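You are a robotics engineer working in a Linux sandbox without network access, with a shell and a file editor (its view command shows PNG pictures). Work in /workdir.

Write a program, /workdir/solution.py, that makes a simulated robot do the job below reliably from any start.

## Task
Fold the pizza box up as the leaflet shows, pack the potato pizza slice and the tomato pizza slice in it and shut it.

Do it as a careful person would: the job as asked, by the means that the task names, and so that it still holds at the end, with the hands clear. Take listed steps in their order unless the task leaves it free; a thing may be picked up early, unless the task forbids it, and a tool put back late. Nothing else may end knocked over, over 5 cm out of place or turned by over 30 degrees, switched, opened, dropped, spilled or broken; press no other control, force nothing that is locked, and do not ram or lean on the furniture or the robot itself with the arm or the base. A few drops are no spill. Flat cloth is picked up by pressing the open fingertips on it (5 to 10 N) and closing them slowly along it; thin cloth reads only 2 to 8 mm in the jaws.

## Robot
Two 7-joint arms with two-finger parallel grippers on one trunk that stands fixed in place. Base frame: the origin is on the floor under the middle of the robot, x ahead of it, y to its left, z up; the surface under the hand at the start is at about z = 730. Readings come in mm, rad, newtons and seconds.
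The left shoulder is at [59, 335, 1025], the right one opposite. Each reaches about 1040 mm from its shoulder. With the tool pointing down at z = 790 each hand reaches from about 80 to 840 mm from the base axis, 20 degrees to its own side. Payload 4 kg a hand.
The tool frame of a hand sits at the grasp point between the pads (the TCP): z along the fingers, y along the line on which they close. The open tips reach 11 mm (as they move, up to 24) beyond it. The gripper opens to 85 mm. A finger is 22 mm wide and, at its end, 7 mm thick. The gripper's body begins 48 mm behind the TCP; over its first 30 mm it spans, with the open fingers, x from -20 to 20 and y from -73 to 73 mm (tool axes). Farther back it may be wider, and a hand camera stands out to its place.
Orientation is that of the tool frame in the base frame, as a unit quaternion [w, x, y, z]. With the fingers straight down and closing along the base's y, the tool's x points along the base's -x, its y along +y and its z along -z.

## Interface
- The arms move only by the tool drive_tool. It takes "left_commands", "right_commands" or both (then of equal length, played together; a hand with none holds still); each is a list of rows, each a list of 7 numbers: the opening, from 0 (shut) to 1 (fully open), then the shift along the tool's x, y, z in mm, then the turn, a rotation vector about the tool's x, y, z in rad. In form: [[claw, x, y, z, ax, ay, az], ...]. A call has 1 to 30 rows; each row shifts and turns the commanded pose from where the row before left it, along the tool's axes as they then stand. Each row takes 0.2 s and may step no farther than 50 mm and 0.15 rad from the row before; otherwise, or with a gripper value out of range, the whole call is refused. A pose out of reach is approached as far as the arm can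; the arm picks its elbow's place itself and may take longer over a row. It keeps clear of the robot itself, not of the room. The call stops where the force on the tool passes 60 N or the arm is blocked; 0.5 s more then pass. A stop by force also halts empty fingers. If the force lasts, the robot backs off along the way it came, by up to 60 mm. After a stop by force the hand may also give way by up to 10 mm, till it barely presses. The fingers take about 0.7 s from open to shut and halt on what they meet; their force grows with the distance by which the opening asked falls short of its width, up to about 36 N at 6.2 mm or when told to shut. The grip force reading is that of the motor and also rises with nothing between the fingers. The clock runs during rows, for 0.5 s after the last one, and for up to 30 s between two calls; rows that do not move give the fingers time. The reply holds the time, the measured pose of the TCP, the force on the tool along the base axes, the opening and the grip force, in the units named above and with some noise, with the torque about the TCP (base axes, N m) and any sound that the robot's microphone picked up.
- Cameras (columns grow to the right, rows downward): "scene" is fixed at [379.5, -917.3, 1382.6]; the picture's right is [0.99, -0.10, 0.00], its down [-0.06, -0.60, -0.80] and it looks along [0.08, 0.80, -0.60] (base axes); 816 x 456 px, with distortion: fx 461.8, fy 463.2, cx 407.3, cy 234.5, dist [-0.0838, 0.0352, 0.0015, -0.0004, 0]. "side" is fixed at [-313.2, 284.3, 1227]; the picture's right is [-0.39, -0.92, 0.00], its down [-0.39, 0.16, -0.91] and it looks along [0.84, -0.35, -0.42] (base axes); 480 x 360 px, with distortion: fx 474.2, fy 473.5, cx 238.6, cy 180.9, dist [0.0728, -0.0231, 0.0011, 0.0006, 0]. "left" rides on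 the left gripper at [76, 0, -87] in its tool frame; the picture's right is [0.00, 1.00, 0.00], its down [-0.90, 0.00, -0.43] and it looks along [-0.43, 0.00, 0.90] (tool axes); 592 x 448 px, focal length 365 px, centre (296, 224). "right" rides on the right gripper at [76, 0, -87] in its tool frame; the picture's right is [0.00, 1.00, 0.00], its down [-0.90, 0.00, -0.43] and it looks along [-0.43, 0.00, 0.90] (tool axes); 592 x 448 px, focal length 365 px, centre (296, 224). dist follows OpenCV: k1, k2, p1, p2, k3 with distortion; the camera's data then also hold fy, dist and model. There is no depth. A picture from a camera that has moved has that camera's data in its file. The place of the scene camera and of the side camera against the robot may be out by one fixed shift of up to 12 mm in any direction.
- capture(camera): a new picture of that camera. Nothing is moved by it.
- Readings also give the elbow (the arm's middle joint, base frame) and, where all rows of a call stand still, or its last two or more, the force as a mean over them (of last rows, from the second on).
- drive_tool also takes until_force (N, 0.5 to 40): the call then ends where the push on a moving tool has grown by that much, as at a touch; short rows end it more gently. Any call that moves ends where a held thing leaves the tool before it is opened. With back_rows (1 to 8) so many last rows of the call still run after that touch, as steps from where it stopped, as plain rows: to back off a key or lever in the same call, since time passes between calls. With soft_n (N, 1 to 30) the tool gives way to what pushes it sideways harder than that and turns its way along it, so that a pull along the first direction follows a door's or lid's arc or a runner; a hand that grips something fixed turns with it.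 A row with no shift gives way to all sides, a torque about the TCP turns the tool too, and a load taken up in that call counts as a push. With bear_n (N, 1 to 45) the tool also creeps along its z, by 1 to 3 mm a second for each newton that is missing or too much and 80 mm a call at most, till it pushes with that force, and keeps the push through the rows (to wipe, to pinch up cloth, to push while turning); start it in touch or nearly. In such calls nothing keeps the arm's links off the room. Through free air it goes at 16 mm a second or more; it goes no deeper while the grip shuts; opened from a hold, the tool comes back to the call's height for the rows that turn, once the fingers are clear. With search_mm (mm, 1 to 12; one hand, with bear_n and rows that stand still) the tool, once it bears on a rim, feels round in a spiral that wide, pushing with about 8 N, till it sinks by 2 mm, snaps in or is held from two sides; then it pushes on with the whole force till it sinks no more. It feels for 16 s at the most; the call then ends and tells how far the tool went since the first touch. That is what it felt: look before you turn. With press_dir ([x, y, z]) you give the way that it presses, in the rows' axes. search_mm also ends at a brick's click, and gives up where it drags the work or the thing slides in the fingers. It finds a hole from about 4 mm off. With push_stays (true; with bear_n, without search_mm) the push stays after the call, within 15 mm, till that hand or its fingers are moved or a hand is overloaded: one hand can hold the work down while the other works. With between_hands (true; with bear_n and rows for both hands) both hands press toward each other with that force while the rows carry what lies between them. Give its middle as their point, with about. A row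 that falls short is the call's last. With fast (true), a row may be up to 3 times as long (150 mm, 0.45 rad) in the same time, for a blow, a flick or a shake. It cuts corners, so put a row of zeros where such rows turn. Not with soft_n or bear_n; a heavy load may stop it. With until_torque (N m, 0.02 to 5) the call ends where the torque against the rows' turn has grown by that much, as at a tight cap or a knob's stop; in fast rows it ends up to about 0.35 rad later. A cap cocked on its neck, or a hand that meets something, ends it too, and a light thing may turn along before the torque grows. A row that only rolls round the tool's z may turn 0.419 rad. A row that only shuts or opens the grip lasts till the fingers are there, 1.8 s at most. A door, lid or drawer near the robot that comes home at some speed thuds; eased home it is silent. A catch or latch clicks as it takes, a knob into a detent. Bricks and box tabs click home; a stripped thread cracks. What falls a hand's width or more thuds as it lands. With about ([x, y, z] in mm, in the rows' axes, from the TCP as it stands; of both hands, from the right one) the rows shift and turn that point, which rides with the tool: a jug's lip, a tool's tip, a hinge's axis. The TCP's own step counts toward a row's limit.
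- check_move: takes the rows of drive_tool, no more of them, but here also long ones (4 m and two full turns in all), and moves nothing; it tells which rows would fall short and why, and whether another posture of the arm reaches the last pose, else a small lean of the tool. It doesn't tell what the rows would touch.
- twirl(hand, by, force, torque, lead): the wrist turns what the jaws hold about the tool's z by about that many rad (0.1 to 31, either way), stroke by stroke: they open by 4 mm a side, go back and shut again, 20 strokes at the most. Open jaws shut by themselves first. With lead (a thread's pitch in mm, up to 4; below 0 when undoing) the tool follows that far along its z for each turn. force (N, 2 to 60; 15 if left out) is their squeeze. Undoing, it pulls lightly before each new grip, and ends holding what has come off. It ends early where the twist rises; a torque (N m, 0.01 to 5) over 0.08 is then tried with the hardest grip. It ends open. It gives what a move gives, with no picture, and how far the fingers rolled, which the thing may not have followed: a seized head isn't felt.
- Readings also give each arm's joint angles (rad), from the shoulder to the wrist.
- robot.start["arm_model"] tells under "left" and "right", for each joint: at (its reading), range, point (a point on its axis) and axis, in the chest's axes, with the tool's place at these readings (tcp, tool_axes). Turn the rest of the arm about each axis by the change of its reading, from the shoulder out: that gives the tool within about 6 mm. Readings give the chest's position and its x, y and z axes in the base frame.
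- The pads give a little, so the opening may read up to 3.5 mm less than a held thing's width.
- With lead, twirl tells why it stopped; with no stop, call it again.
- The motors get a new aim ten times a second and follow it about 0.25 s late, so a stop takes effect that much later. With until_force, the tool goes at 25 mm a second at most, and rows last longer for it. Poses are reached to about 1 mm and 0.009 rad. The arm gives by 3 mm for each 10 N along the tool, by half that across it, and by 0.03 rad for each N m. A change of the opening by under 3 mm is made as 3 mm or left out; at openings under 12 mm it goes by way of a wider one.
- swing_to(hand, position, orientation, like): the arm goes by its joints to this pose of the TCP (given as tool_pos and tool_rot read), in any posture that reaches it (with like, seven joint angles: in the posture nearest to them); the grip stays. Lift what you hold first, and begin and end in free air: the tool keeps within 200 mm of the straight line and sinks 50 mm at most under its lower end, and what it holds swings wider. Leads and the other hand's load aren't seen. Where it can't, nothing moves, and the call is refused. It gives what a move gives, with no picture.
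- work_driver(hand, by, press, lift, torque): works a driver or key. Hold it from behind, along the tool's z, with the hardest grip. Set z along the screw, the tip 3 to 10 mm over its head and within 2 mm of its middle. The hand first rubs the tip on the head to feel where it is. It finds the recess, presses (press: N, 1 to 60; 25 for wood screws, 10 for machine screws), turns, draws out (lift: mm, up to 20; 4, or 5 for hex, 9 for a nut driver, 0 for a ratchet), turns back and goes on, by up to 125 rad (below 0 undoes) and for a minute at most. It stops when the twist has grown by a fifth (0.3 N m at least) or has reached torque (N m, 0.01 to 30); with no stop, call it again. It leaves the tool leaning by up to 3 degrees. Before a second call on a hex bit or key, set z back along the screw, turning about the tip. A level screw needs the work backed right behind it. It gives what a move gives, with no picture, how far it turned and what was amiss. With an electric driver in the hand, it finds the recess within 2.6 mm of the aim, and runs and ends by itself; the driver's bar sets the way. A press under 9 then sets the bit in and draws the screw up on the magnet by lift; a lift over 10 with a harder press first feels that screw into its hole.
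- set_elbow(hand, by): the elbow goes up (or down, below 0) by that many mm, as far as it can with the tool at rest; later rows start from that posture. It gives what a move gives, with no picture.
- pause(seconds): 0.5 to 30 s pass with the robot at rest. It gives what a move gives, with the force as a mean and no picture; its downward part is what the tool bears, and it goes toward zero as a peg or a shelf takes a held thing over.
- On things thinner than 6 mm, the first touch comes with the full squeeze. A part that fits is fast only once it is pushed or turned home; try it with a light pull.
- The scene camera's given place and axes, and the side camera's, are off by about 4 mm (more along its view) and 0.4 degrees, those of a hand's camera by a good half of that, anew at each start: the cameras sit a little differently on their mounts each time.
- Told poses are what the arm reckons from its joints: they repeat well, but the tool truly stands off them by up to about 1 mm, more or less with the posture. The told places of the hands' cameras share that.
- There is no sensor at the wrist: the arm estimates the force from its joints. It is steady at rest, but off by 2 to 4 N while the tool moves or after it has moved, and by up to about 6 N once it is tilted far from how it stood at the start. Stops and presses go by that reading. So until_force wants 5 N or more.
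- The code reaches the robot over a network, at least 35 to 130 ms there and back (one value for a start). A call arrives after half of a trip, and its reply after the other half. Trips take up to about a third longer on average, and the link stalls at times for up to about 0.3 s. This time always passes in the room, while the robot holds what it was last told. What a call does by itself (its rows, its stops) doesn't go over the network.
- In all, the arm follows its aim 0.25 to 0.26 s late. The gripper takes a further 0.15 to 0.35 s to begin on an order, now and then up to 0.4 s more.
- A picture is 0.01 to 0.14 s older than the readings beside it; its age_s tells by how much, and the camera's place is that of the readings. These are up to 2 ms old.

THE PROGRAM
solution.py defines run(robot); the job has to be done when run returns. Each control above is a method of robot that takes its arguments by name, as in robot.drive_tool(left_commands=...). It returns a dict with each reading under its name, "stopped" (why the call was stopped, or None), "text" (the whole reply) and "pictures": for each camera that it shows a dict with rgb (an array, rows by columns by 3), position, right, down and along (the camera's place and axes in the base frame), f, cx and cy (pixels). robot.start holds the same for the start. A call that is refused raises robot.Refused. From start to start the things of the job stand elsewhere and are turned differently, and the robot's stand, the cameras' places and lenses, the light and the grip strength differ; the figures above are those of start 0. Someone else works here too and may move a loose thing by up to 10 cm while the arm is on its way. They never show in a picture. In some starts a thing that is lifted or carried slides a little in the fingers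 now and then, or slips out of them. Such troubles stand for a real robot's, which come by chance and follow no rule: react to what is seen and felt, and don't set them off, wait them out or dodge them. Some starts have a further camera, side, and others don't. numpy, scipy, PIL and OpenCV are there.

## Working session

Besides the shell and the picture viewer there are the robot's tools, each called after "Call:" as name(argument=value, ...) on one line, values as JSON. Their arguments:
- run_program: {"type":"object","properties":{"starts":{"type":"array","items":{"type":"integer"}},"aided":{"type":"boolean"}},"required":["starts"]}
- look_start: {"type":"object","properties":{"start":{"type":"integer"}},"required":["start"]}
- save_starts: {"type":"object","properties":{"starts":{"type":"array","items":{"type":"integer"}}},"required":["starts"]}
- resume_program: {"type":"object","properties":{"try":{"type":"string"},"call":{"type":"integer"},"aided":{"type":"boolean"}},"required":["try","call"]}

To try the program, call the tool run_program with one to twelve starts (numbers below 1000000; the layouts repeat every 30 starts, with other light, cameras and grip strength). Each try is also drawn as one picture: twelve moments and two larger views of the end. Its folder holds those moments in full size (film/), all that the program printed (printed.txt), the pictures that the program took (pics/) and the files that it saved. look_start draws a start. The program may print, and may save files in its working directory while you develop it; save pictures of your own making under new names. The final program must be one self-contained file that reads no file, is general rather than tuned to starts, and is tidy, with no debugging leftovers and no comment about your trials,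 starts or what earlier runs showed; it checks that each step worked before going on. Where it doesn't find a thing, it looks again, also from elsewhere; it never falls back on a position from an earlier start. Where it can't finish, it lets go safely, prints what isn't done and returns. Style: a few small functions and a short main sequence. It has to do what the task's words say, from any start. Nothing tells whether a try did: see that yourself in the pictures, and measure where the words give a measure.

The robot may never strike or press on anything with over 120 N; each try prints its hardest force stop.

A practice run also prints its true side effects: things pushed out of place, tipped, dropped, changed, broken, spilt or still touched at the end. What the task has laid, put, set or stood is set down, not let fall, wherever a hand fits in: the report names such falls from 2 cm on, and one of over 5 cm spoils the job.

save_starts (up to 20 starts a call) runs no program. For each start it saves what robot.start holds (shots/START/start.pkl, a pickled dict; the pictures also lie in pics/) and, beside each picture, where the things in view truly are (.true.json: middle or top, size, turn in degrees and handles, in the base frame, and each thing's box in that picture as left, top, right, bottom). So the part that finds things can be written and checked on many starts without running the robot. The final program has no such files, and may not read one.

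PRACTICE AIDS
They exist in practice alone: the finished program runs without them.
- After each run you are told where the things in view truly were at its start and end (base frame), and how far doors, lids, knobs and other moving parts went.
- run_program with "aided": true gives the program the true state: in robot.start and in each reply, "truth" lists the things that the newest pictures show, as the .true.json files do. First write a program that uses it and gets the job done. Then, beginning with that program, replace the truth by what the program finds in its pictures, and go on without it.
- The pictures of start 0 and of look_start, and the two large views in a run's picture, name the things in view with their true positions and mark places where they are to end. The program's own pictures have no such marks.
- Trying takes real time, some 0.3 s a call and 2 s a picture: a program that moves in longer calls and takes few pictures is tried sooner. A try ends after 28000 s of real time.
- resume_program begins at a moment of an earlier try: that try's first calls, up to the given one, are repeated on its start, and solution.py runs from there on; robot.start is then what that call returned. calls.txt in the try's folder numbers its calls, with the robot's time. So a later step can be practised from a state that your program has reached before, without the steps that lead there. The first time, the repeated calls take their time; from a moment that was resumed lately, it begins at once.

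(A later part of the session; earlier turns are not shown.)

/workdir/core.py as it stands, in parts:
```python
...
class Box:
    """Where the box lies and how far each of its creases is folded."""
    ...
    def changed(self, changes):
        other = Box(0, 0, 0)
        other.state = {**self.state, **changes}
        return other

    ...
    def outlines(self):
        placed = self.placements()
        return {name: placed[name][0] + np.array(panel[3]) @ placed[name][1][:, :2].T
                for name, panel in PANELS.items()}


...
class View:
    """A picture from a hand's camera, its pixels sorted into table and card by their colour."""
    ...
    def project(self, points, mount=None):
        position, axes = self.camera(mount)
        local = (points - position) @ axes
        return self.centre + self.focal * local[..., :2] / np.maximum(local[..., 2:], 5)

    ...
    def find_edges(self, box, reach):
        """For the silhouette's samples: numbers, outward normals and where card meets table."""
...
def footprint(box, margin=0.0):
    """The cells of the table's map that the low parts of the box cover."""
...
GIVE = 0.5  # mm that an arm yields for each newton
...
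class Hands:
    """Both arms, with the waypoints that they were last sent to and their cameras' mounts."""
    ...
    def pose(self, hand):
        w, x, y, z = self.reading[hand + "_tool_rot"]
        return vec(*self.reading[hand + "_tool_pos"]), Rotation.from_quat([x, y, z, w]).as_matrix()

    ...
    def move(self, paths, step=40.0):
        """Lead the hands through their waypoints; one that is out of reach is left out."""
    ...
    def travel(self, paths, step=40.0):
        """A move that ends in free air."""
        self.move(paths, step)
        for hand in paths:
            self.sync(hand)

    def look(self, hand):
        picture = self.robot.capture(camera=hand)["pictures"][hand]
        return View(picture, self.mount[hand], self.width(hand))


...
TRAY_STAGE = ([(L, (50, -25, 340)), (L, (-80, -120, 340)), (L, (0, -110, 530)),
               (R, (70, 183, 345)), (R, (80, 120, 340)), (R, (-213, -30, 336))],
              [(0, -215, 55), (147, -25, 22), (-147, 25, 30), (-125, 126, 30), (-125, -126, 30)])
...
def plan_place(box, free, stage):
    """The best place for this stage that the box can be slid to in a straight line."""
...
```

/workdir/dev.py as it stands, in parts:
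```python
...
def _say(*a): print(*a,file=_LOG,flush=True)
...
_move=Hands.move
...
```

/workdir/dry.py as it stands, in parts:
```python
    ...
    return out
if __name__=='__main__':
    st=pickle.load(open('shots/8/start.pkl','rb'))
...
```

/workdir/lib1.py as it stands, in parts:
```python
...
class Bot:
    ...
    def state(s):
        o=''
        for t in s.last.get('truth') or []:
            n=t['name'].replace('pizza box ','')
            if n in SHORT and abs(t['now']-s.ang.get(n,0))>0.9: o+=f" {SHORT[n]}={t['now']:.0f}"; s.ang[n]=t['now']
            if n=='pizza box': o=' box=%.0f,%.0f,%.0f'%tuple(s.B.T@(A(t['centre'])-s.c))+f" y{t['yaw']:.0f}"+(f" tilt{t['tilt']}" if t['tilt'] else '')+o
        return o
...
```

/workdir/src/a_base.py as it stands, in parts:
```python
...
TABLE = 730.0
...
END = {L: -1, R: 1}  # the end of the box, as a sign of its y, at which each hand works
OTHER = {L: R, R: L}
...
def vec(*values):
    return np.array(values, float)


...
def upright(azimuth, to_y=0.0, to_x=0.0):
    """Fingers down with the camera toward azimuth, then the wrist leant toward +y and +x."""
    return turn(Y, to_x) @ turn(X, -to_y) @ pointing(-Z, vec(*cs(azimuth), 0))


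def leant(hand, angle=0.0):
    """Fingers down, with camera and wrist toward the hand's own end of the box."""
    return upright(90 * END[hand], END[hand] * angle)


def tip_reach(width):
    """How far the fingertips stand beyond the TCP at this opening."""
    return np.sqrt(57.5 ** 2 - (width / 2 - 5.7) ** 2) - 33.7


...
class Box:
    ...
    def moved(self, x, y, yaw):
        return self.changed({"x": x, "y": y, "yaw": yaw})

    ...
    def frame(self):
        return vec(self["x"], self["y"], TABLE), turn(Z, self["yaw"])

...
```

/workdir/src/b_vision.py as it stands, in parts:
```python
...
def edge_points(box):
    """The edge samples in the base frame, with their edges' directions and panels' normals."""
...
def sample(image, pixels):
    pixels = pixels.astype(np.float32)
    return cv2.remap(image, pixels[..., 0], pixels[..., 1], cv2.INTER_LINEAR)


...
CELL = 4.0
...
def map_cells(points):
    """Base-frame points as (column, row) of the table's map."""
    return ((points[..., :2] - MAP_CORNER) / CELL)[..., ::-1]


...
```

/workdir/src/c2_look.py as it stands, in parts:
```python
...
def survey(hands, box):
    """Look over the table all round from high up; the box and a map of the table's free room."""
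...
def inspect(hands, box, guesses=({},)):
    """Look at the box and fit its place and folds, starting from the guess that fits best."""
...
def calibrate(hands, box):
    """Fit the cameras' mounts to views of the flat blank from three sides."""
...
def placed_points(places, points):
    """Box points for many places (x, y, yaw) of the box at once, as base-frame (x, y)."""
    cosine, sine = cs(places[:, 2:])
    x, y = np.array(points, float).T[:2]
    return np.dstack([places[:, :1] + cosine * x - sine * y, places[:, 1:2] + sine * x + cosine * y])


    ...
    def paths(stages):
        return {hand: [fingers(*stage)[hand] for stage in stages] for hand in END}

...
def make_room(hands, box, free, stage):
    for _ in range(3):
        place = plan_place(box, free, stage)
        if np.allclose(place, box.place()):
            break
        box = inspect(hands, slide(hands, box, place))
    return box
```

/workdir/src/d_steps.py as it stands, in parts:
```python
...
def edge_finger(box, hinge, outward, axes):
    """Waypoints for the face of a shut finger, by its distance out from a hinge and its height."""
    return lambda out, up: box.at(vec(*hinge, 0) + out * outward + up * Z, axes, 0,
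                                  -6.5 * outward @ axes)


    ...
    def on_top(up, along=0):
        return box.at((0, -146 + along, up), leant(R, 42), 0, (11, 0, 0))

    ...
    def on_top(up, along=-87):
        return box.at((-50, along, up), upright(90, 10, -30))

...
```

View /workdir/v/m.png

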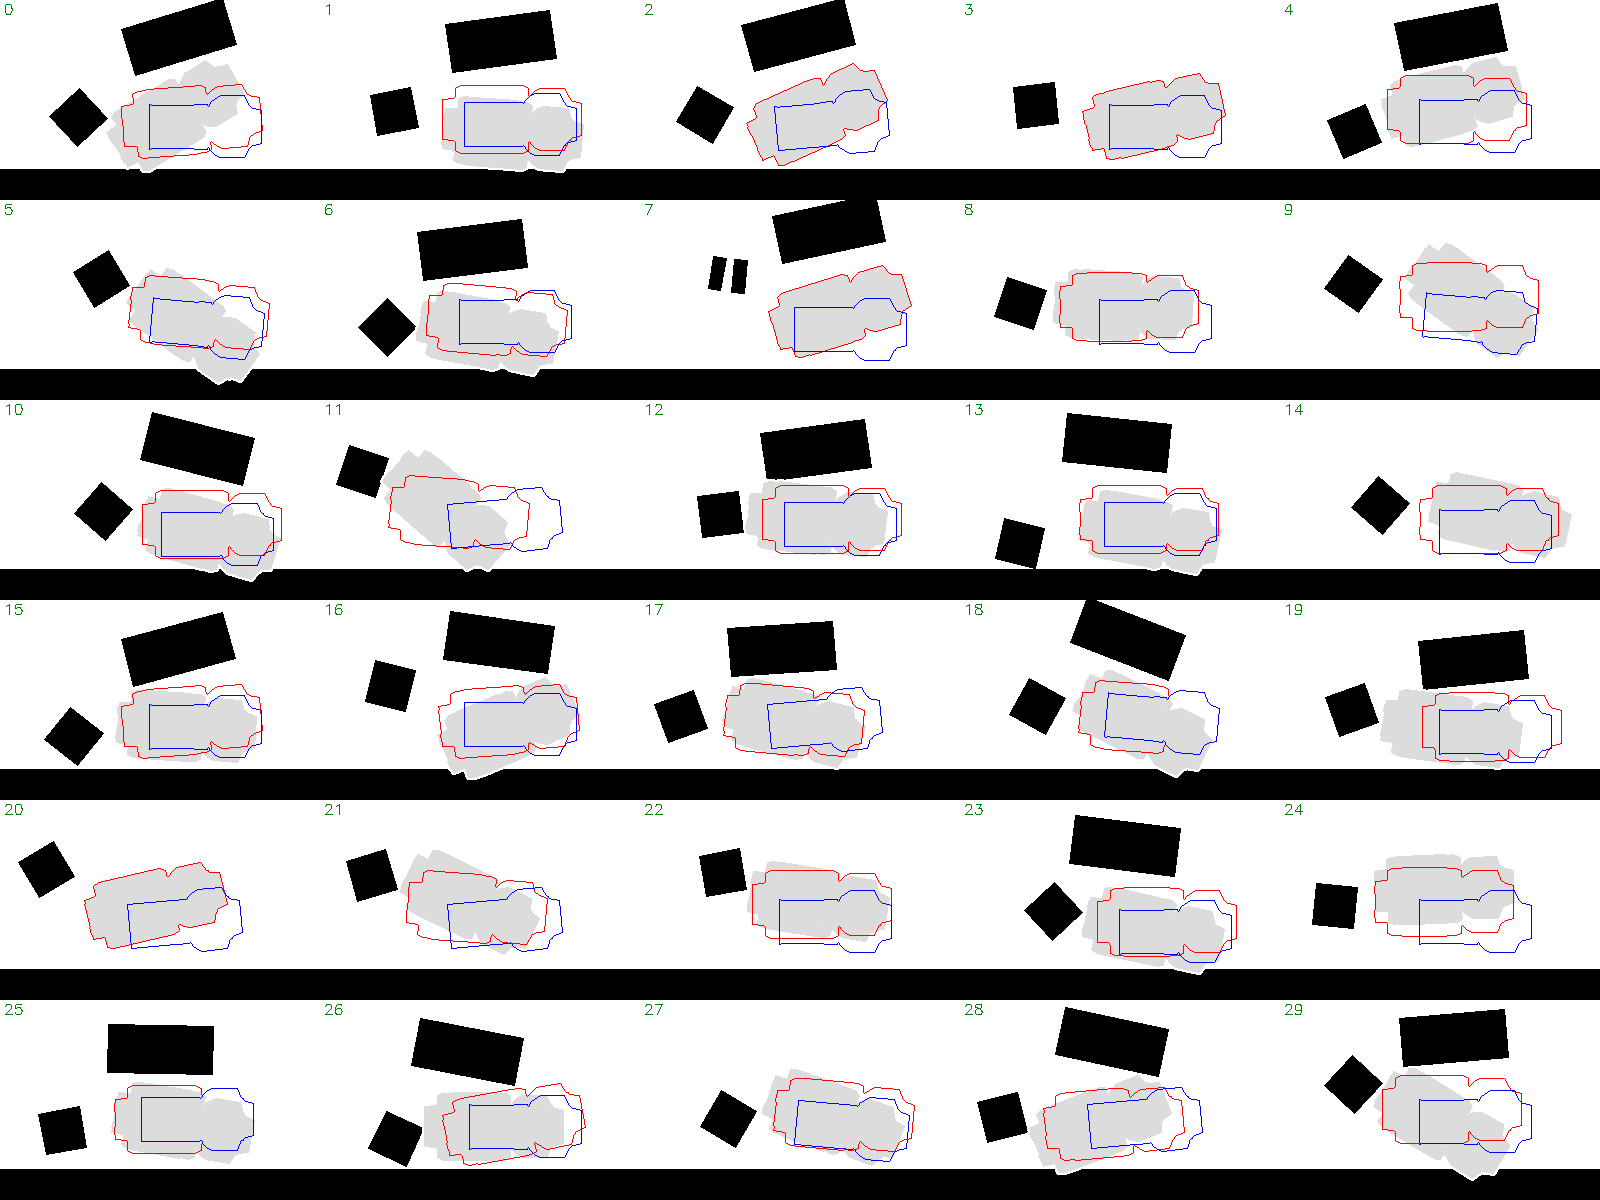

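Call:
run_program(starts=[11,12,14], aided=true)

```text
start 11: the program ran to its end; ended at 153 s after 71 calls; force stops 0; side effects: none; picture: runs/042_start11/film.png
truly, at the start (base frame, mm): pizza box middle [505.0, 9.0, 731.0], turned 139.0 degrees; potato pizza slice middle [655.0, 275.0, 754.0], turned 163.0 degrees; pizza box inside top [504.0, 8.0, 733.0], turned 139.0 degrees; tomato pizza slice middle [570.0, 303.0, 754.0], turned 158.0 degrees; pizza box right back ear middle [345.0, -5.0, 731.0], turned to 0.0 degrees (shut 90.0, open 0.0); pizza box back wall middle [428.0, -79.0, 731.0], turned to -0.0 degrees (shut 90.0, open 0.0); pizza box right lid wing middle [276.0, -99.0, 731.0], turned to 0.0 degrees (shut 90.0, open 0.0); pizza box lid middle [355.0, -163.0, 731.0], turned to 0.0 degrees (shut 90.0, open 0.0); pizza box right side middle [421.0, 83.0, 731.0], turned to 0.0 degrees (shut 90.0, open 0.0); pizza box left back ear middle [513.0, -152.0, 731.0], turned to 0.0 degrees (shut 90.0, open 0.0); pizza box left lid wing middle [430.0, -232.0, 731.0], turned to 0.0 degrees (shut 90.0, open 0.0); small serving board middle [613.0, 289.0, 736.0], turned 161.0 degrees; pizza box left side middle [589.0, -64.0, 731.0], turned to -0.0 degrees (shut 90.0, open 0.0); pizza box lid flap middle [285.0, -244.0, 731.0], turned to 0.0 degrees (shut 90.0, open 0.0); pizza box right front ear middle [498.0, 171.0, 731.0], turned to -0.0 degrees (shut 90.0, open 0.0); pizza box front wall middle [582.0, 97.0, 731.0], turned to -0.0 degrees (shut 90.0, open 0.0)
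truly, at the end (base frame, mm): pizza box middle [497.0, -9.0, 731.0], turned 137.0 degrees; potato pizza slice middle [655.0, 275.0, 754.0], turned 163.0 degrees; pizza box inside top [496.0, -11.0, 733.0], turned 137.0 degrees; tomato pizza slice middle [570.0, 303.0, 754.0], turned 158.0 degrees; pizza box back wall middle [417.0, -95.0, 732.0], turned to 0.0 degrees (shut 90.0, open 0.0); pizza box front wall middle [576.0, 77.0, 732.0], turned to 0.1 degrees (shut 90.0, open 0.0); pizza box wall top middle [595.0, 97.0, 732.0], turned to -0.0 degrees (shut 90.0, open 0.0); pizza box inner wall middle [614.0, 118.0, 732.0], turned to -0.0 degrees (shut 90.0, open 0.0); pizza box lid middle [342.0, -177.0, 732.0], turned to -0.0 degrees (shut 90.0, open 0.0); pizza box left back ear middle [500.0, -170.0, 732.0], turned to 0.4 degrees (shut 90.0, open 0.0); pizza box right front ear middle [494.0, 153.0, 732.0], turned to 0.1 degrees (shut 90.0, open 0.0); pizza box right back ear middle [336.0, -19.0, 732.0], turned to 0.3 degrees (shut 90.0, open 0.0); pizza box left front ear middle [658.0, 1.0, 732.0], turned to 0.6 degrees (shut 90.0, open 0.0); pizza box left lid wing middle [414.0, -248.0, 732.0], turned to 0.0 degrees (shut 90.0, open 0.0); pizza box right lid wing middle [265.0, -111.0, 732.0], turned to 0.0 degrees (shut 90.0, open 0.0); pizza box right side middle [415.0, 66.0, 732.0], turned to 0.2 degrees (shut 90.0, open 0.0)
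truly, parts that move: pizza box right back ear turns from 90 (shut) to 0 (open) degrees: 0 at the start, 0 to 0.3 on the way, 0.3 at the end; pizza box back wall turns from 90 (shut) to 0 (open) degrees: -0 at the start, -0 to 0.3 on the way, 0 at the end; pizza box right lid wing turns from 90 (shut) to 0 (open) degrees: 0 at the start, 0 to 0 on the way, 0 at the end; pizza box lid turns from 90 (shut) to 0 (open) degrees: 0 at the start, -0.3 to 0 on the way, -0 at the end; pizza box right side turns from 90 (shut) to 0 (open) degrees: 0 at the start, 0 to 0.2 on the way, 0.2 at the end; pizza box left back ear turns from 90 (shut) to 0 (open) degrees: 0 at the start, 0 to 0.4 on the way, 0.4 at the end; pizza box left lid wing turns from 90 (shut) to 0 (open) degrees: 0 at the start, 0 to 0 on the way, 0 at the end; pizza box left side turns from 90 (shut) to 0 (open) degrees: -0 at the start, -0 to 0.4 on the way, 0.4 at the end
Not done: a side is not up

start 12: the program ran to its end; ended at 225 s after 117 calls; force stops 4, the hardest at 85 N; side effects: none; picture: runs/042_start12/film.png
truly, at the start (base frame, mm): pizza box middle [425.0, -170.0, 731.0], turned 174.0 degrees; potato pizza slice middle [445.0, 90.0, 754.0], turned 99.0 degrees; pizza box inside top [425.0, -172.0, 733.0], turned 174.0 degrees; tomato pizza slice middle [433.0, 179.0, 754.0], turned 94.0 degrees; pizza box leaflet middle [696.0, -245.0, 863.0], turned -82.0 degrees; pizza box left back ear middle [525.0, -297.0, 731.0], turned to 0.0 degrees (shut 90.0, open 0.0); pizza box left side middle [536.0, -181.0, 731.0], turned to 0.0 degrees (shut 90.0, open 0.0); small serving board middle [439.0, 135.0, 736.0], turned 97.0 degrees; pizza box back wall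 middle [414.0, -287.0, 731.0], turned to -0.0 degrees (shut 90.0, open 0.0); pizza box left lid wing middle [503.0, -411.0, 731.0], turned to 0.0 degrees (shut 90.0, open 0.0); pizza box left front ear middle [548.0, -65.0, 731.0], turned to -0.0 degrees (shut 90.0, open 0.0); pizza box inner wall middle [442.0, 2.0, 731.0], turned to 0.0 degrees (shut 90.0, open 0.0); pizza box lid middle [403.0, -398.0, 731.0], turned to 0.0 degrees (shut 90.0, open 0.0); pizza box front wall middle [437.0, -54.0, 731.0], turned to -0.0 degrees (shut 90.0, open 0.0); pizza box wall top middle [440.0, -26.0, 731.0], turned to -0.0 degrees (shut 90.0, open 0.0); pizza box right back ear middle [303.0, -275.0, 731.0], turned to 0.0 degrees (shut 90.0, open 0.0)
truly, at the end (base frame, mm): pizza box middle [435.0, -218.0, 731.0], turned 178.0 degrees; potato pizza slice middle [445.0, 90.0, 754.0], turned 99.0 degrees; pizza box inside top [435.0, -220.0, 733.0], turned 178.0 degrees; tomato pizza slice middle [433.0, 179.0, 754.0], turned 94.0 degrees; pizza box left front ear middle [508.0, -131.0, 766.0], turned to 87.5 degrees (shut 90.0, open 0.0); pizza box right front ear middle [371.0, -125.0, 765.0], turned to 86.8 degrees (shut 90.0, open 0.0); pizza box left back ear middle [501.0, -310.0, 765.0], turned to 87.4 degrees (shut 90.0, open 0.0); pizza box right back ear middle [363.0, -304.0, 765.0], turned to 87.6 degrees (shut 90.0, open 0.0); pizza box front wall middle [440.0, -101.0, 732.0], turned to 0.0 degrees (shut 90.0, open 0.0); pizza box back wall middle [431.0, -335.0, 732.0], turned to 0.0 degrees (shut 90.0, open 0.0); pizza box wall top middle [441.0, -73.0, 732.0], turned to -0.0 degrees (shut 90.0, open 0.0); pizza box inner wall middle [443.0, -45.0, 732.0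], turned to -0.0 degrees (shut 90.0, open 0.0); pizza box left side middle [531.0, -222.0, 755.0], turned to 68.2 degrees (shut 90.0, open 0.0); pizza box right side middle [340.0, -214.0, 755.0], turned to 68.9 degrees (shut 90.0, open 0.0); pizza box lid middle [426.0, -446.0, 732.0], turned to -0.0 degrees (shut 90.0, open 0.0); pizza box left lid wing middle [527.0, -453.0, 732.0], turned to 0.6 degrees (shut 90.0, open 0.0)
truly, parts that move: pizza box left back ear turns from 90 (shut) to 0 (open) degrees: 0 at the start, -12.1 to 163.3 on the way, 87.4 at the end; pizza box left side turns from 90 (shut) to 0 (open) degrees: 0 at the start, 0 to 140.7 on the way, 68.2 at the end; pizza box back wall turns from 90 (shut) to 0 (open) degrees: -0 at the start, -0 to 0.3 on the way, 0 at the end; pizza box left lid wing turns from 90 (shut) to 0 (open) degrees: 0 at the start, 0 to 0.6 on the way, 0.6 at the end; pizza box left front ear turns from 90 (shut) to 0 (open) degrees: -0 at the start, -12.2 to 160.1 on the way, 87.5 at the end; pizza box inner wall turns from 90 (shut) to 0 (open) degrees: 0 at the start, 0 to 0 on the way, -0 at the end; pizza box lid turns from 90 (shut) to 0 (open) degrees: 0 at the start, -0.3 to 0 on the way, -0 at the end; pizza box front wall turns from 90 (shut) to 0 (open) degrees: -0 at the start, -0 to 0.1 on the way, 0 at the end
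Not done: the inner wall is not creased

start 14: the program ran to its end; ended at 266 s after 132 calls; force stops 4, the hardest at 72 N; side effects: none; picture: runs/042_start14/film.png
truly, at the start (base frame, mm): pizza box middle [449.0, -344.0, 731.0], turned 168.0 degrees; potato pizza slice middle [447.0, 23.0, 754.0], turned 51.0 degrees; pizza box inside top [449.0, -346.0, 733.0], turned 168.0 degrees; tomato pizza slice middle [506.0, 91.0, 754.0], turned 46.0 degrees; small serving board middle [476.0, 57.0, 736.0], turned 49.0 degrees; pizza box lid middle [402.0, -567.0, 731.0], turned to 0.0 degrees (shut 90.0, open 0.0); pizza box back wall middle [425.0, -458.0, 731.0], turned to -0.0 degrees (shut 90.0, open 0.0); pizza box left lid wing middle [500.0, -592.0, 731.0], turned to 0.0 degrees (shut 90.0, open 0.0); pizza box left back ear middle [534.0, -481.0, 731.0], turned to 0.0 degrees (shut 90.0, open 0.0); pizza box right lid wing middle [302.0, -549.0, 731.0], turned to 0.0 degrees (shut 90.0, open 0.0); pizza box inner wall middle [485.0, -175.0, 731.0], turned to 0.0 degrees (shut 90.0, open 0.0); pizza box right back ear middle [316.0, -434.0, 731.0], turned to 0.0 degrees (shut 90.0, open 0.0); pizza box lid flap middle [379.0, -672.0, 731.0], turned to 0.0 degrees (shut 90.0, open 0.0); pizza box wall top middle [479.0, -202.0, 731.0], turned to -0.0 degrees (shut 90.0, open 0.0); pizza box left side middle [558.0, -367.0, 731.0], turned to 0.0 degrees (shut 90.0, open 0.0); pizza box right front ear middle [364.0, -206.0, 731.0], turned to -0.0 degrees (shut 90.0, open 0.0)
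truly, at the end (base frame, mm): pizza box middle [435.0, -301.0, 731.0], turned 176.0 degrees; potato pizza slice middle [447.0, 23.0, 754.0], turned 51.0 degrees; pizza box inside top [435.0, -303.0, 733.0], turned 176.0 degrees; tomato pizza slice middle [506.0, 91.0, 754.0], turned 46.0 degrees; pizza box left front ear middle [509.0, -218.0, 765.0], turned to 88.5 degrees (shut 90.0, open 0.0); pizza box right front ear middle [374.0, -209.0, 765.0], turned to 90.0 degrees (shut 90.0, open 0.0); pizza box left back ear middle [497.0, -393.0, 765.0], turned to 93.3 degrees (shut 90.0, open 0.0); pizza box right back ear middle [359.0, -385.0, 765.0], turned to 88.9 degrees (shut 90.0, open 0.0); pizza box front wall middle [443.0, -185.0, 732.0], turned to 0.1 degrees (shut 90.0, open 0.0); pizza box back wall middle [426.0, -418.0, 731.0], turned to -0.0 degrees (shut 90.0, open 0.0); pizza box wall top middle [445.0, -157.0, 732.0], turned to 0.0 degrees (shut 90.0, open 0.0); pizza box inner wall middle [447.0, -129.0, 732.0], turned to -0.0 degrees (shut 90.0, open 0.0); pizza box left side middle [530.0, -309.0, 755.0], turned to 69.0 degrees (shut 90.0, open 0.0); pizza box right side middle [340.0, -294.0, 755.0], turned to 69.5 degrees (shut 90.0, open 0.0); pizza box lid middle [418.0, -529.0, 731.0], turned to -0.0 degrees (shut 90.0, open 0.0); pizza box left lid wing middle [519.0, -540.0, 732.0], turned to 0.7 degrees (shut 90.0, open 0.0)
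truly, parts that move: pizza box lid turns from 90 (shut) to 0 (open) degrees: 0 at the start, -0.3 to 0.1 on the way, -0 at the end; pizza box back wall turns from 90 (shut) to 0 (open) degrees: -0 at the start, -0 to 0.3 on the way, -0 at the end; pizza box left lid wing turns from 90 (shut) to 0 (open) degrees: 0 at the start, 0 to 0.8 on the way, 0.7 at the end; pizza box left back ear turns from 90 (shut) to 0 (open) degrees: 0 at the start, -12.1 to 165.8 on the way, 93.3 at the end; pizza box right lid wing turns from 90 (shut) to 0 (open) degrees: 0 at the start, 0 to 0.3 on the way, 0.3 at the end; pizza box inner wall turns from 90 (shut) to 0 (open) degrees: 0 at the start, 0 to 0 on the way, -0 at the end; pizza box right back ear turns from 90 (shut) to 0 (open) degrees: 0 at the start, -16.7 to 162.6 on the way, 88.9 at the end; pizza box lid flap turns from 90 (shut) to 0 (open) degrees: 0 at the start, 0 to 0.5 on the way, 0.5 at the end
Not done: the inner wall is not creased
```

```bash
cd /workdir && ./lg 042_start11 210 | head -32; echo; ./lg 042_start12 210 | head -85
```

```text
[1] survey:5 L(453,381,307) | 
[3] survey:5 R(374,-43,306) | 
[23] survey:14 L(470,170,326) R(471,-300,326) | 
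[27] survey:14 L(469,170,325) R(471,-300,326) | 
[30] survey:14 L(470,170,327) R(470,-299,326) | 
[34] survey:14 L(471,170,325) R(470,-300,326) | 
== survey call 16 pic 8 real 57 at 508,11,139 sup 494 err 1,4,-0 ::
[44] calibrate:4 L(-1,-140,190) R(0,171,190) | 1,4,-0
[47] calibrate:4 L(-1,-139,190) R(0,170,190) | 1,4,-0
[51] calibrate:4 L(-0,-140,190) R(-0,169,190) | 1,4,-0
== calibrate call 25 pic 14 real 84 at 507,11,139 sup 331 err 0,3,-0 ::
[53] anchor:3 R(-0,25,12) | 0,3,-0
[55] anchor:4 R(1,25,9) e(1,-1,19) F(2,9,35) | 0,3,-0
[58] raise_sid:4 L(155,-25,5) e(2,0,1) F(1,-0,2) | 0,3,-0
[60] pry:5 L(142,-25,0) e(7,-0,2) F(13,1,9) | 0,3,-0
[62] pry:12 L(117,-25,32) | -1,2,-0
[64] lift_wall:3 L(155,-25,22) | -1,2,-0
[68] push_over:5 L(58,-25,19) | -1,2,-0
[71] push_over:8 L(121,-26,99) | -1,2,-0
[73] go_to_vie:8 L(-1,-111,199) R(1,130,200) | -2,7,-1
== inspect call 36 pic 16 real 128 at 506,6,139 sup 149 err 0,3,-1 ::
[76] anchor:3 R(-0,24,13) | 0,3,-1
[78] anchor:4 R(-0,26,9) e(-0,-1,18) F(0,6,39) | 0,3,-1
[80] raise_sid:4 L(155,-24,4) | 0,3,-1
[83] pry:5 L(142,-25,0) e(7,-0,2) F(15,1,10) | 0,3,-1
[85] pry:12 L(117,-25,34) | -0,2,-1
[87] lift_wall:3 L(155,-24,22) | -0,2,-1
[91] push_over:5 L(57,-26,19) | -0,2,-1
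[93] push_over:8 L(121,-26,100) | -0,2,-1
[96] go_to_vie:8 L(0,-111,199) R(1,132,200) e(1,2,-0) F(0,-1,-1) | -1,9,-1
== inspect call 47 pic 18 real 172 at 503,1,138 sup 149 err 0,3,-0 ::
[100] anchor:3 R(-1,24,11) | 0,3,-0

[2] survey:5 L(526,137,306) | 
[3] survey:5 R(551,-245,307) | 
[7] survey:14 L(470,170,326) R(470,-300,326) | 
[10] survey:14 L(470,169,326) R(470,-300,326) | 
[14] survey:14 L(470,171,326) R(470,-300,326) | 
[17] survey:14 L(470,170,325) R(470,-300,326) | 
== survey call 16 pic 8 real 34 at 425,-171,174 sup 447 err 0,-1,-0 ::
[23] slide:9 L(-1,-24,12) R(-43,200,6) | 0,-1,-0
[24] slide:10 L(-0,-24,6) e(-0,1,7) F(1,-4,14) R(-45,200,3) e(0,0,8) F(6,1,20) | 0,-1,-0
[26] slide:12 L(-10,23,6) e(-3,-1,7) F(1,-6,11) R(-75,240,3) e(-1,-3,8) F(6,-4,20) | -13,40,4
[28] slide:13 L(-7,23,94) R(-74,244,90) | -12,41,4
[30] go_to_vie:8 L(1,-61,200) R(-22,177,200) | -12,41,4
== inspect call 23 pic 10 real 60 at 433,-212,178 sup 111 err -0,0,-0 ::
[35] calibrate:4 L(-1,-139,191) R(-1,170,190) | -0,0,-0
[39] calibrate:4 L(1,-140,191) R(1,171,190) | -0,0,-0
[42] calibrate:4 L(1,-141,189) R(-1,169,190) | -0,0,-0
== calibrate call 32 pic 16 real 81 at 434,-212,178 sup 433 err 1,1,-0 ::
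[44] anchor:3 R(2,25,12) | 1,1,-0
[46] anchor:4 R(2,25,9) e(2,-1,19) F(8,3,48) | 1,1,-0
[48] raise_sid:4 L(154,-24,5) | 1,1,-0
[50] pry:5 L(142,-25,-0) e(7,0,1) F(13,-1,8) | 1,1,-0
[53] pry:12 L(119,-25,33) | -0,1,-0 s+=2
[54] lift_wall:3 L(157,-25,22) | -0,1,-0
[59] push_over:5 L(58,-25,19) | -0,0,-0
[62] push_over:8 L(121,-25,99) | -0,0,-0
[64] go_to_vie:8 L(1,-109,201) R(-0,129,201) | -1,3,-0
== inspect call 43 pic 18 real 122 at 434,-214,178 sup 185 err 0,1,0 ::
[66] anchor:3 R(1,25,12) | 0,1,0
[68] anchor:4 R(1,25,9) e(1,-1,19) F(6,2,49) | 0,1,0
[70] raise_sid:4 L(153,-25,4) | 0,1,0
[72] pry:5 L(142,-25,-0) e(7,0,1) F(13,-3,5) | 0,1,0
[75] pry:12 L(125,-25,34) e(7,0,1) F(11,-2,3) | -1,1,0 s+=48
[76] lift_wall:3 L(155,-25,23) | -1,1,0 s+=20
[80] push_over:5 L(65,-25,22) e(6,0,3) F(12,-4,10) | -1,1,0 s+=142 e+-=-16 e++=-16
[82] push_over:8 L(122,-25,99) | -1,1,0 s+=73 e+-=-2 e++=-2
[84] go_to_vie:8 L(-0,-110,200) R(2,130,200) e(2,1,-0) F(0,0,-0) | 0,5,0
== inspect call 54 pic 20 real 163 at 434,-219,178 sup 168 err 0,0,0 :: s+=74/73
[87] anchor:3 L(-0,-25,13) | 0,0,0
[88] anchor:4 L(-1,-25,9) e(-1,2,19) F(6,-9,33) | -1,1,0
[91] raise_sid:4 R(-152,26,4) | -1,1,0
[93] pry:5 R(-142,26,1) e(-7,0,2) F(-11,0,3) | -1,1,0
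[95] pry:12 R(-126,26,36) e(-7,1,3) F(-10,2,4) | 0,2,-1 s-=45
[97] lift_wall:3 R(-155,26,20) | 0,2,-1 s-=18
[101] push_over:5 R(-64,25,25) e(-6,-0,6) F(-7,2,7) | 0,2,-1 s-=141 e--=-12 e-+=-12
[104] push_over:8 R(-122,25,101) | 0,2,-1 s-=72 e--=-0 e-+=-0
[106] go_to_vie:8 L(1,-111,199) R(-1,130,200) | 0,-2,-1
== inspect call 65 pic 22 real 206 at 435,-216,177 sup 152 err 1,1,-0 :: s+=73/73 s-=73/72
[108] anchor:3 L(1,-31,12) | 1,1,-0
[109] anchor:4 L(0,-30,8) e(0,2,16) F(6,-7,29) | -0,1,-0
[111] fold_ears:9 R(128,126,23) | -0,1,-0
[117] fold_ears:10 R(79,60,23) w16.8 | -0,1,1 s+=89 e++=161
[119] fold_ears:13 R(79,99,80) w60.0 | -0,2,1 s+=67 e++=88
[122] fold_ears:9 R(-126,125,21) | -0,2,1
[128] fold_ears:10 R(-81,61,24) w15.2 | -1,2,1 s-=90 e-+=163
[130] fold_ears:13 R(-80,98,80) w59.5 | -1,2,1 s-=66 e-+=88
[132] go_to_vie:8 L(1,-110,201) R(0,130,200) | -1,-1,1
== inspect call 76 pic 24 real 263 at 436,-215,178 sup 157 err 0,0,0 :: s+=67/67 e++=86/88 s-=67/66 e-+=86/87
[135] anchor:3 R(-0,31,12) | 0,0,0
[136] anchor:4 R(-0,30,8) e(-0,-2,16) F(5,2,39) | 0,0,0
[138] fold_ears:9 L(127,-126,23) | 0,0,0
[144] fold_ears:10 L(80,-60,23) w16.5 | 0,0,0 s+=90 e+-=160
[147] fold_ears:13 L(79,-98,80) w60.0 | 0,0,0 s+=69 e+-=87
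[149] fold_ears:9 L(-127,-125,23) | 0,0,0
[155] fold_ears:10 L(-79,-61,24) w16.5 | 0,0,0 s-=90 e--=160
[158] fold_ears:13 L(-79,-99,80) w60.0 | 0,0,0 s-=68 e--=88
[159] go_to_vie:8 L(-0,-110,199) R(0,129,200) | 1,4,0
== inspect call 87 pic 26 real 317 at 436,-217,178 sup 160 err 1,1,0 :: s+=69/69 e++=86/88 e+-=86/87 s-=69/68 e-+=86/87 e--=86/88
[164] crease_in:6 L(0,-212,5) | 1,1,0
   ! stopped in row 11 (right hand): the force on the tool passed its limit at 60 N (the readings are from after the stop) (hand on the other arm)
[167] crease_in:8 R(1,-154,88) | 1,1,0
[170] back_off:8 L(2,-219,166) | 1,1,0
[172] back_off:8 R(2,-154,172) | 1,1,0
[175] go_to_vie:8 L(-1,-110,200) R(-2,130,200) | 1,1,0
== inspect call 94 pic 28 real 336 at 436,-217,178 sup 165 err 1,1,0 :: s+=69/69 e++=86/88 e+-=86/87 s-=69/68 e-+=86/87 e--=86/88
[179] crease_in:6 L(-0,-212,4) | 1,1,0
   ! stopped in row 12 (right hand): the force on the tool passed its limit at 67 N (the readings are from after the stop) (hand on the other arm)
[182] crease_in:8 R(-2,-153,88) | 1,1,0
[185] back_off:8 L(1,-219,166) | 1,1,0
[187] back_off:8 R(-2,-153,172) | 1,1,0
[190] go_to_vie:8 L(-1,-110,199) R(-1,130,201) | 1,1,0
== inspect call 101 pic 30 real 356 at 436,-217,178 sup 161 err 1,1,0 :: s+=70/69 e++=86/88 e+-=86/87 s-=69/68 e-+=86/87 e--=86/88
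[194] crease_in:6 L(-1,-212,5) | 1,1,0
   ! stopped in row 12 (right hand): the force on the tool passed its limit at 85 N (the readings are from after the stop) (hand on the other arm)
[197] crease_in:8 R(-2,-153,87) | 1,1,0
[200] back_off:8 L(-0,-219,166) | 1,1,0
```

```bash
cd /workdir && cat > dv.py <<'E'
import pickle,glob,sys
from core import *
np.set_printoptions(suppress=True,precision=1,linewidth=200)
SH={'left side':('side',-1),'right side':('side',1),'left front ear':('ear',-1,-1),'right front ear':('ear',1,-1),'left back ear':('ear',-1,1),'right back ear':('ear',1,1),'front wall':'front','wall top':'top','inner wall':'inner','back wall':'back','lid':'lid','left lid wing':('wing',-1),'right lid wing':('wing',1),'lid flap':'flap'}
def load(run):
    P=pickle.load(open(glob.glob(f'runs/{run}*/views.pkl')[0],'rb'))
    for p in P: p['rgb']=cv2.imdecode(p['png'],1)[...,::-1].copy()
    return P
def view(p,mount=None): return View(p,p['mount'].copy() if mount is None else mount,p['width'])
def tbox(p):
    T=p['truth']; t=T['pizza box']; return Box(*t['centre'][:2],t['yaw']%360).changed({v:T['pizza box '+k]['now'] for k,v in SH.items() if 'pizza box '+k in T})
def draw(p,box=None,reach=3,v=None):
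    v=v or view(p); im=p['rgb'][...,::-1].copy()
    if box is not None:
        for o in box.outlines().values(): cv2.polylines(im,[np.round(v.project(o)*8).astype(np.int32)],True,(255,0,0),1,cv2.LINE_AA,3)
        for q in v.find_edges(box,reach)[2]: cv2.circle(im,tuple(np.round(q).astype(int).tolist()),2,(0,0,255),-1)
    return im
def sheet(ims,cols,scale=1,name='v/m.png'):
    h=max(i.shape[0] for i in ims); w=max(i.shape[1] for i in ims); W=np.zeros((h*((len(ims)+cols-1)//cols),w*cols,3),np.uint8)
    for k,i in enumerate(ims): W[k//cols*h:k//cols*h+i.shape[0],k%cols*w:k%cols*w+i.shape[1]]=i if i.ndim==3 else i[...,None]
    cv2.imwrite(name,cv2.resize(W,None,fx=scale,fy=scale,interpolation=cv2.INTER_AREA))
if __name__=='__main__':
    P=load(sys.argv[1]); ims=[]
    for a in sys.argv[3:]:
        p=P[int(a)]; im=draw(p,tbox(p) if 'pizza box' in p['truth'] else None); cv2.putText(im,a,(4,20),0,.7,(0,255,255),2); ims.append(im)
    c=int(sys.argv[2]); sheet(ims,c,min(1,1500/592/c))
E
cat > t.py <<'E'
from dv import *
ims=[]
for r in ('042_start11','042_start12','042_start14'):
    d=list(pickle.load(open(f'runs/{r}/state.pkl','rb')).values())[0]; b=Box(0,0,0).changed(d['box'])
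    im=np.dstack([d['free']*255]*3).astype(np.uint8); im[footprint(b)]=(150,200,220); ims.append(im[::-1,::-1].copy())
    print(plan_place(b,d['free'],TRAY_STAGE))
P=load('042_start11')
for i in (1,3,5): 
    v=view(P[i]); ims.append(cv2.resize(np.where(v.table[...,None]>0,P[i]['rgb'][...,::-1],P[i]['rgb'][...,::-1]//3),(400,303)))
sheet(ims,3,1.3)
E
python3 t.py; ./lg 042_start14 190 | sed -n '8,60p' | grep -v 'go_to\|anchor:3\|fold_ears\|push_over:8\|raise_sid\|lift_wall'
```

```text
[508.   11.5 139.1]
[ 430. -220.  180.]
[ 420. -300.  175.]
[38] slide:9 L(1,-25,11) R(-45,200,7) | -0,4,0
[40] slide:10 L(-0,-24,7) e(-0,1,8) F(4,-4,12) R(-44,200,3) e(0,0,8) F(3,-1,17) | -0,4,0
[42] slide:12 L(36,-55,7) e(-4,2,8) F(-1,-1,9) R(-37,164,3) e(-4,4,8) F(-2,6,15) | 20,-20,4
[45] slide:13 L(41,-57,92) R(-33,159,90) | 23,-22,4
== inspect call 23 pic 10 real 82 at 434,-315,173 sup 106 err 2,-0,-1 ::
[49] slide:9 L(-0,-25,12) R(-45,201,7) | 2,-0,-1
[50] slide:10 L(0,-25,7) e(0,-0,8) F(3,-5,13) R(-45,201,3) e(-0,0,8) F(2,1,16) | 2,-0,-1
[52] slide:12 L(9,-44,8) e(-2,4,8) F(-2,2,9) R(-63,173,3) e(-0,4,8) F(3,6,18) | 5,-16,3
[53] slide:13 L(12,-49,93) R(-62,168,90) | 6,-19,3
== inspect call 30 pic 12 real 99 at 433,-296,177 sup 111 err 2,-1,-1 ::
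[60] calibrate:4 L(-1,-140,188) R(-1,170,190) | 2,-1,-1
[64] calibrate:4 L(1,-140,191) R(1,170,190) | 2,-1,-1
[67] calibrate:4 L(-0,-141,189) R(0,170,190) | 2,-1,-1
== calibrate call 39 pic 18 real 119 at 432,-294,176 sup 418 err 1,1,-0 ::
[71] anchor:4 R(1,26,9) e(1,-0,19) F(6,1,48) | 1,1,-0
[75] pry:5 L(142,-24,1) e(7,1,2) F(11,-1,10) | 1,1,-0
[78] pry:12 L(118,-25,32) | 0,1,-0
[84] push_over:5 L(58,-25,19) | 0,1,-0
== inspect call 50 pic 20 real 161 at 433,-298,176 sup 173 err 1,1,-0 ::
[92] anchor:4 R(1,25,9) e(1,-1,19) F(5,2,48) | 1,1,-0
[96] pry:5 L(142,-24,1) e(7,1,2) F(8,-2,8) | 1,1,-0
[98] pry:12 L(118,-26,33) | 1,1,-0
[104] push_over:5 L(58,-23,27) e(0,2,8) F(3,-3,13) | 0,1,-0 s+=142 e+-=-17 e++=-17
== inspect call 61 pic 22 real 203 at 433,-303,176 sup 146 err 1,1,-0 :: s+=73/73
[112] anchor:4 L(-0,-24,9) e(-0,3,19) F(7,-8,27) | 0,2,-0
[116] pry:5 R(-142,25,1) e(-7,0,2) F(-11,1,0) | 0,2,-0
[119] pry:12 R(-118,24,33) | 1,3,-0 s-=9
[124] push_over:5 R(-64,25,25) e(-6,-0,6) F(-9,1,7) | 1,3,-1 s-=141 e--=-12 e-+=-12
== inspect call 72 pic 24 real 248 at 434,-301,176 sup 143 err 1,1,-1 :: s+=73/73 s-=73/72
[133] anchor:4 L(-0,-29,9) e(-0,3,17) F(6,-7,23) | 1,2,-1
```

View /workdir/v/m.png

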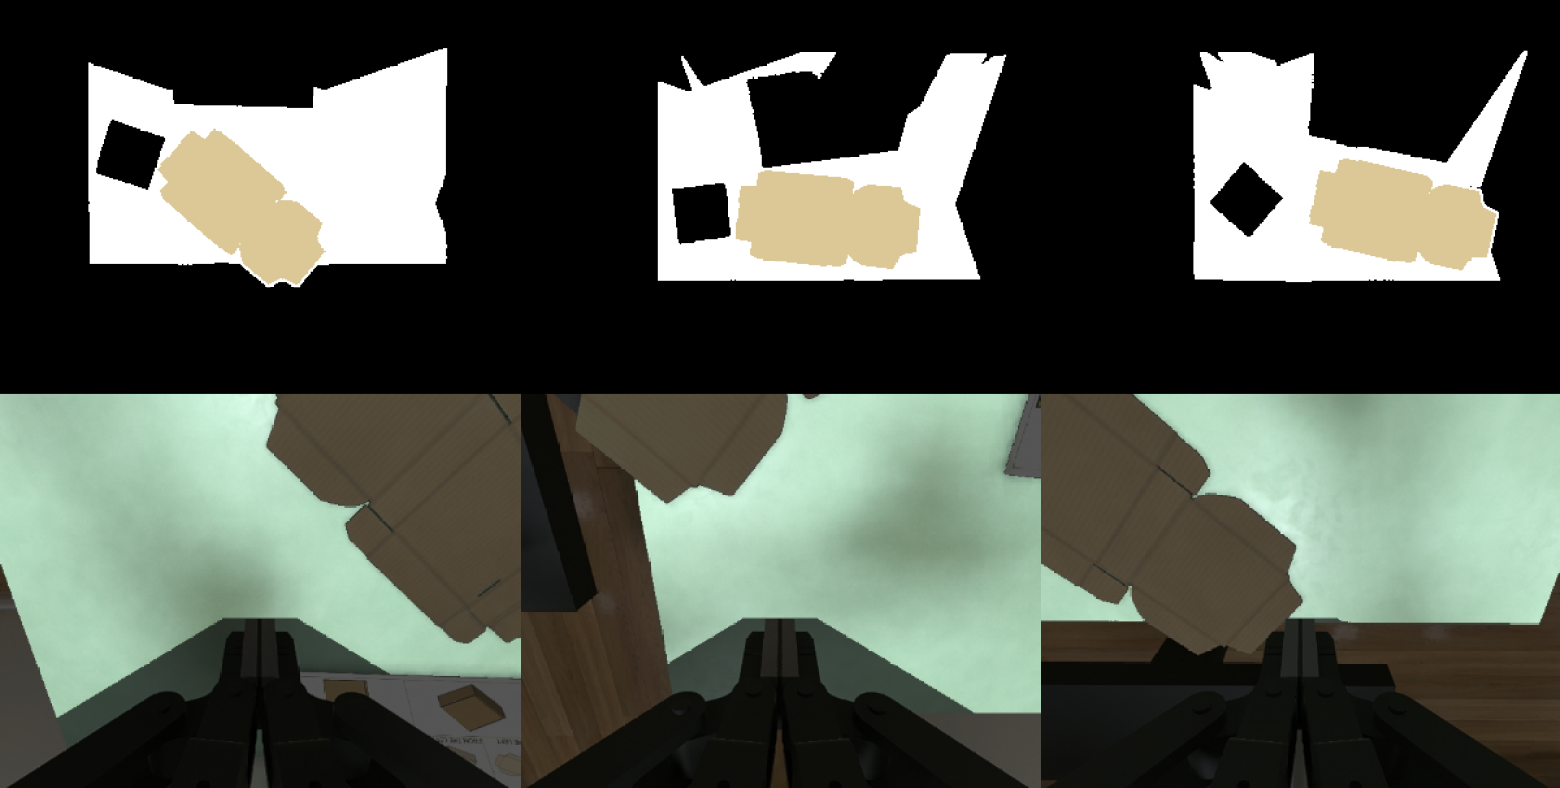

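```bash
cd /workdir && cat > rep.py <<'E'
class F:
    def __init__(s,n): s.p=f'/workdir/src/{n}.py'; s.s=open(s.p).read()
    def __call__(s,a,b):
        assert s.s.count(a)==1,(s.s.count(a),a); s.s=s.s.replace(a,b); open(s.p,'w').write(s.s)
    def fn(s,name,text):
        "replace a top-level function"
        import re
        m=re.search(rf'^def {name}\(.*?(?=^\n\n\S|\Z)',s.s,re.S|re.M); assert m,name
        s.s=s.s[:m.start()]+text.strip('\n')+'\n'+s.s[m.end():]; open(s.p,'w').write(s.s)
E
python3 - <<'E'
from rep import F
d=F('d_steps')
d.fn('anchor','''
def anchor(hands, box, hand, y, lean=30, force=26):
    """Hold the floor down with one hand's shut fingers, leant away from the other hand."""
    def at(up):
        return box.at((0, y, up), leant(hand, lean))

    hands.travel({hand: [at(90), at(13)]})
    hands.move({hand: [at(0)]}, 5)
    give = hands.lag(hand)[2]
    stiffness = np.clip(hands.force(hand)[2] / max(give, 1), 1.3, 3)
    hands.move({hand: [at(give - force / stiffness)]}, 5)
''')
d("-25 * END[hand], 35, 10)","-25 * END[hand], 35, 32)")
d("anchor(hands, box, L, 25, 33, 10)","anchor(hands, box, L, 25, 33)")
d.s=d.s.replace("anchor(hands, box, L, 0, 33, 4)","anchor(hands, box, L, 0, 33, 18)")
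d('''    hands.travel({L: [box.at((0, -210, 130), upright(225)), finger(57, 80), finger(57, 4)]})
    if box["inner"] < 9:
        hands.travel({R: [on_top(110, 40), on_top(90), on_top(8)]})
        hands.move({R: [on_top(-12)]}, 4.5)
''','''    hands.travel({L: [box.at((0, -240, 170), upright(180))]})
    if box["inner"] < 9:
        hands.travel({R: [on_top(110, 40), on_top(70), on_top(8)]})
        hands.move({R: [on_top(-9)]}, 4.5)
    hands.travel({L: [finger(62, 80), finger(57, 4)]})
    if box["inner"] < 9:
''')
m=F('c_motion')
m('''    def lag(self''','''    def force(self, hand):
        return vec(*self.reading[hand + "_contact_force"])

    def lag(self''')
m('''        force = vec(*self.reading[hand + "_contact_force"])
        if loaded and np.linalg.norm(force) > 7:
            position = position - GIVE * force
''','''        if loaded and np.linalg.norm(self.force(hand)) > 7:
            position = position - GIVE * self.force(hand)
''')
c=F('c2_look')
c('''        paths[hand] = [box.at(tip, upright(90 * END[hand] * (1 + quarter)))
                       for quarter in (2, 1, 0) if quarter == 0 or wound > 1.4 * quarter - 1.1]
''','''        position, axes, width = hands.aim[hand]
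        paths[hand] = [(position + up * Z, axes, width) for up in (15, 25, 60) if position[2] < TABLE + 60]
        paths[hand] += [box.at(tip, upright(90 * END[hand] * (1 + quarter)))
                        for quarter in (2, 1, 0) if quarter == 0 or wound > 1.4 * quarter - 1.1]
''')
c("table = Box(470, -65, 180)","table = Box(470, -90, 180)")
c("(235, 170, 300)","(260, 180, 330)")
c('''    room = cv2.distanceTransform(free.astype(np.uint8), cv2.DIST_L2, 5) * CELL
    rim = edge_points(box.moved(0, 0, 0))[0][::3]

    def clearance(places, points):
        return sample(room, map_cells(placed_points(places, points)))
''','''    passable = free.copy()
    passable[:np.argmax(free.sum(axis=1) > 120) + 2] = 1  # the box may overhang the near edge
    rim = edge_points(box.moved(0, 0, 0))[0][::3]

    def clearance(places, points, cells=free):
        room = cv2.distanceTransform(cells, cv2.DIST_L2, 5) * CELL
        return sample(room, map_cells(placed_points(places, points)))
''')
c('''    least = min(clearance(places[:1], rim).min(), 10) - 2
    return next(place for place in places[np.argsort(cost)]
                if clearance(np.linspace(now, place, 12), rim).min() >= least)
''','''    least = min(clearance(places[:1], rim, passable).min(), 10) - 2
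    return next(place for place in places[np.argsort(cost)]
                if clearance(np.linspace(now, place, 12), rim, passable).min() >= least)
''')
E
cat > x1.py <<'E'
def _run(robot):
    hands=Hands(robot)
    box, free = survey(hands, Box(0, 0, 0))
    box = calibrate(hands, make_room(hands, box, free, TRAY_STAGE))
    for sx in (1,-1):
        hand = L if sx > 0 else R
        anchor(hands, box, OTHER[hand], -25 * END[hand], 35, 32)
        f = edge_finger(box, (sx * 86.5, 25 * END[hand]), sx * X, leant(hand))
        hands.travel({hand: [f(60, 110), f(60, 60)]}); hands.look(hand)
        nm='pizza box '+('right side' if sx>0 else 'left side')
        for tag,z0,pre,zs,lift in (('base',-1.5,8.3,[],(2.5,4.6,8)),('light',-0.3,8.3,[],(2.5,4.6,8)),('unload',-1.5,8.3,[-1,-.5,0,.3,.3],(2.5,4.6,8)),('unl12',-1.5,12,[-1,-.5,0,.3,.3],(2.5,4.6,8)),
               ('fast',-1.5,8.3,[-1,-.5,0,.3,.3],(8,)),('slow',-1.5,8.3,[-1,-.5,0,.3,.3],(1,2,3,4,5,6,7,8)),('pre5',-1.5,5,[-1,-.5,0,.3,.3],(2.5,4.6,8)),('b12',-1.5,12,[],(2.5,4.6,8)),('unl15',-1.5,15,[-1,-.5,0,.3,.3],(2.5,4.6,8))):
            hands.travel({hand:[f(60,10),f(60,4)]})
            o=[]
            def st():
                p,A=hands.pose(hand); c,B=box.frame(); t=B.T@(p+A[:,2]*tip_reach(0)-c); F=B.T@hands.force(hand); a=_T[nm]['now']
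                o.append(f"u{sx*t[0]-93:.1f} z{t[2]:.1f} F{sx*F[0]:.0f},{F[2]:.0f} h{50*np.sin(np.radians(a)):.1f}")
            _move(hands,{hand:[f(58,min(z0,-1))]*3+[f(50-pre,z0)]},4.5); st()
            if zs: _move(hands,{hand:[f(50-pre,z) for z in zs]},12); st()
            _move(hands,{hand:[f(50-pre-z*z/100,z) for z in lift]},12); st()
            _move(hands,{hand:[f(50-pre-.64,8)]*5},12); st()
            _say('X',hand,tag,*[a+' |' for a in o])
        box=inspect(hands,box)
E
./build x1.py
```

```text
938 core.py
```

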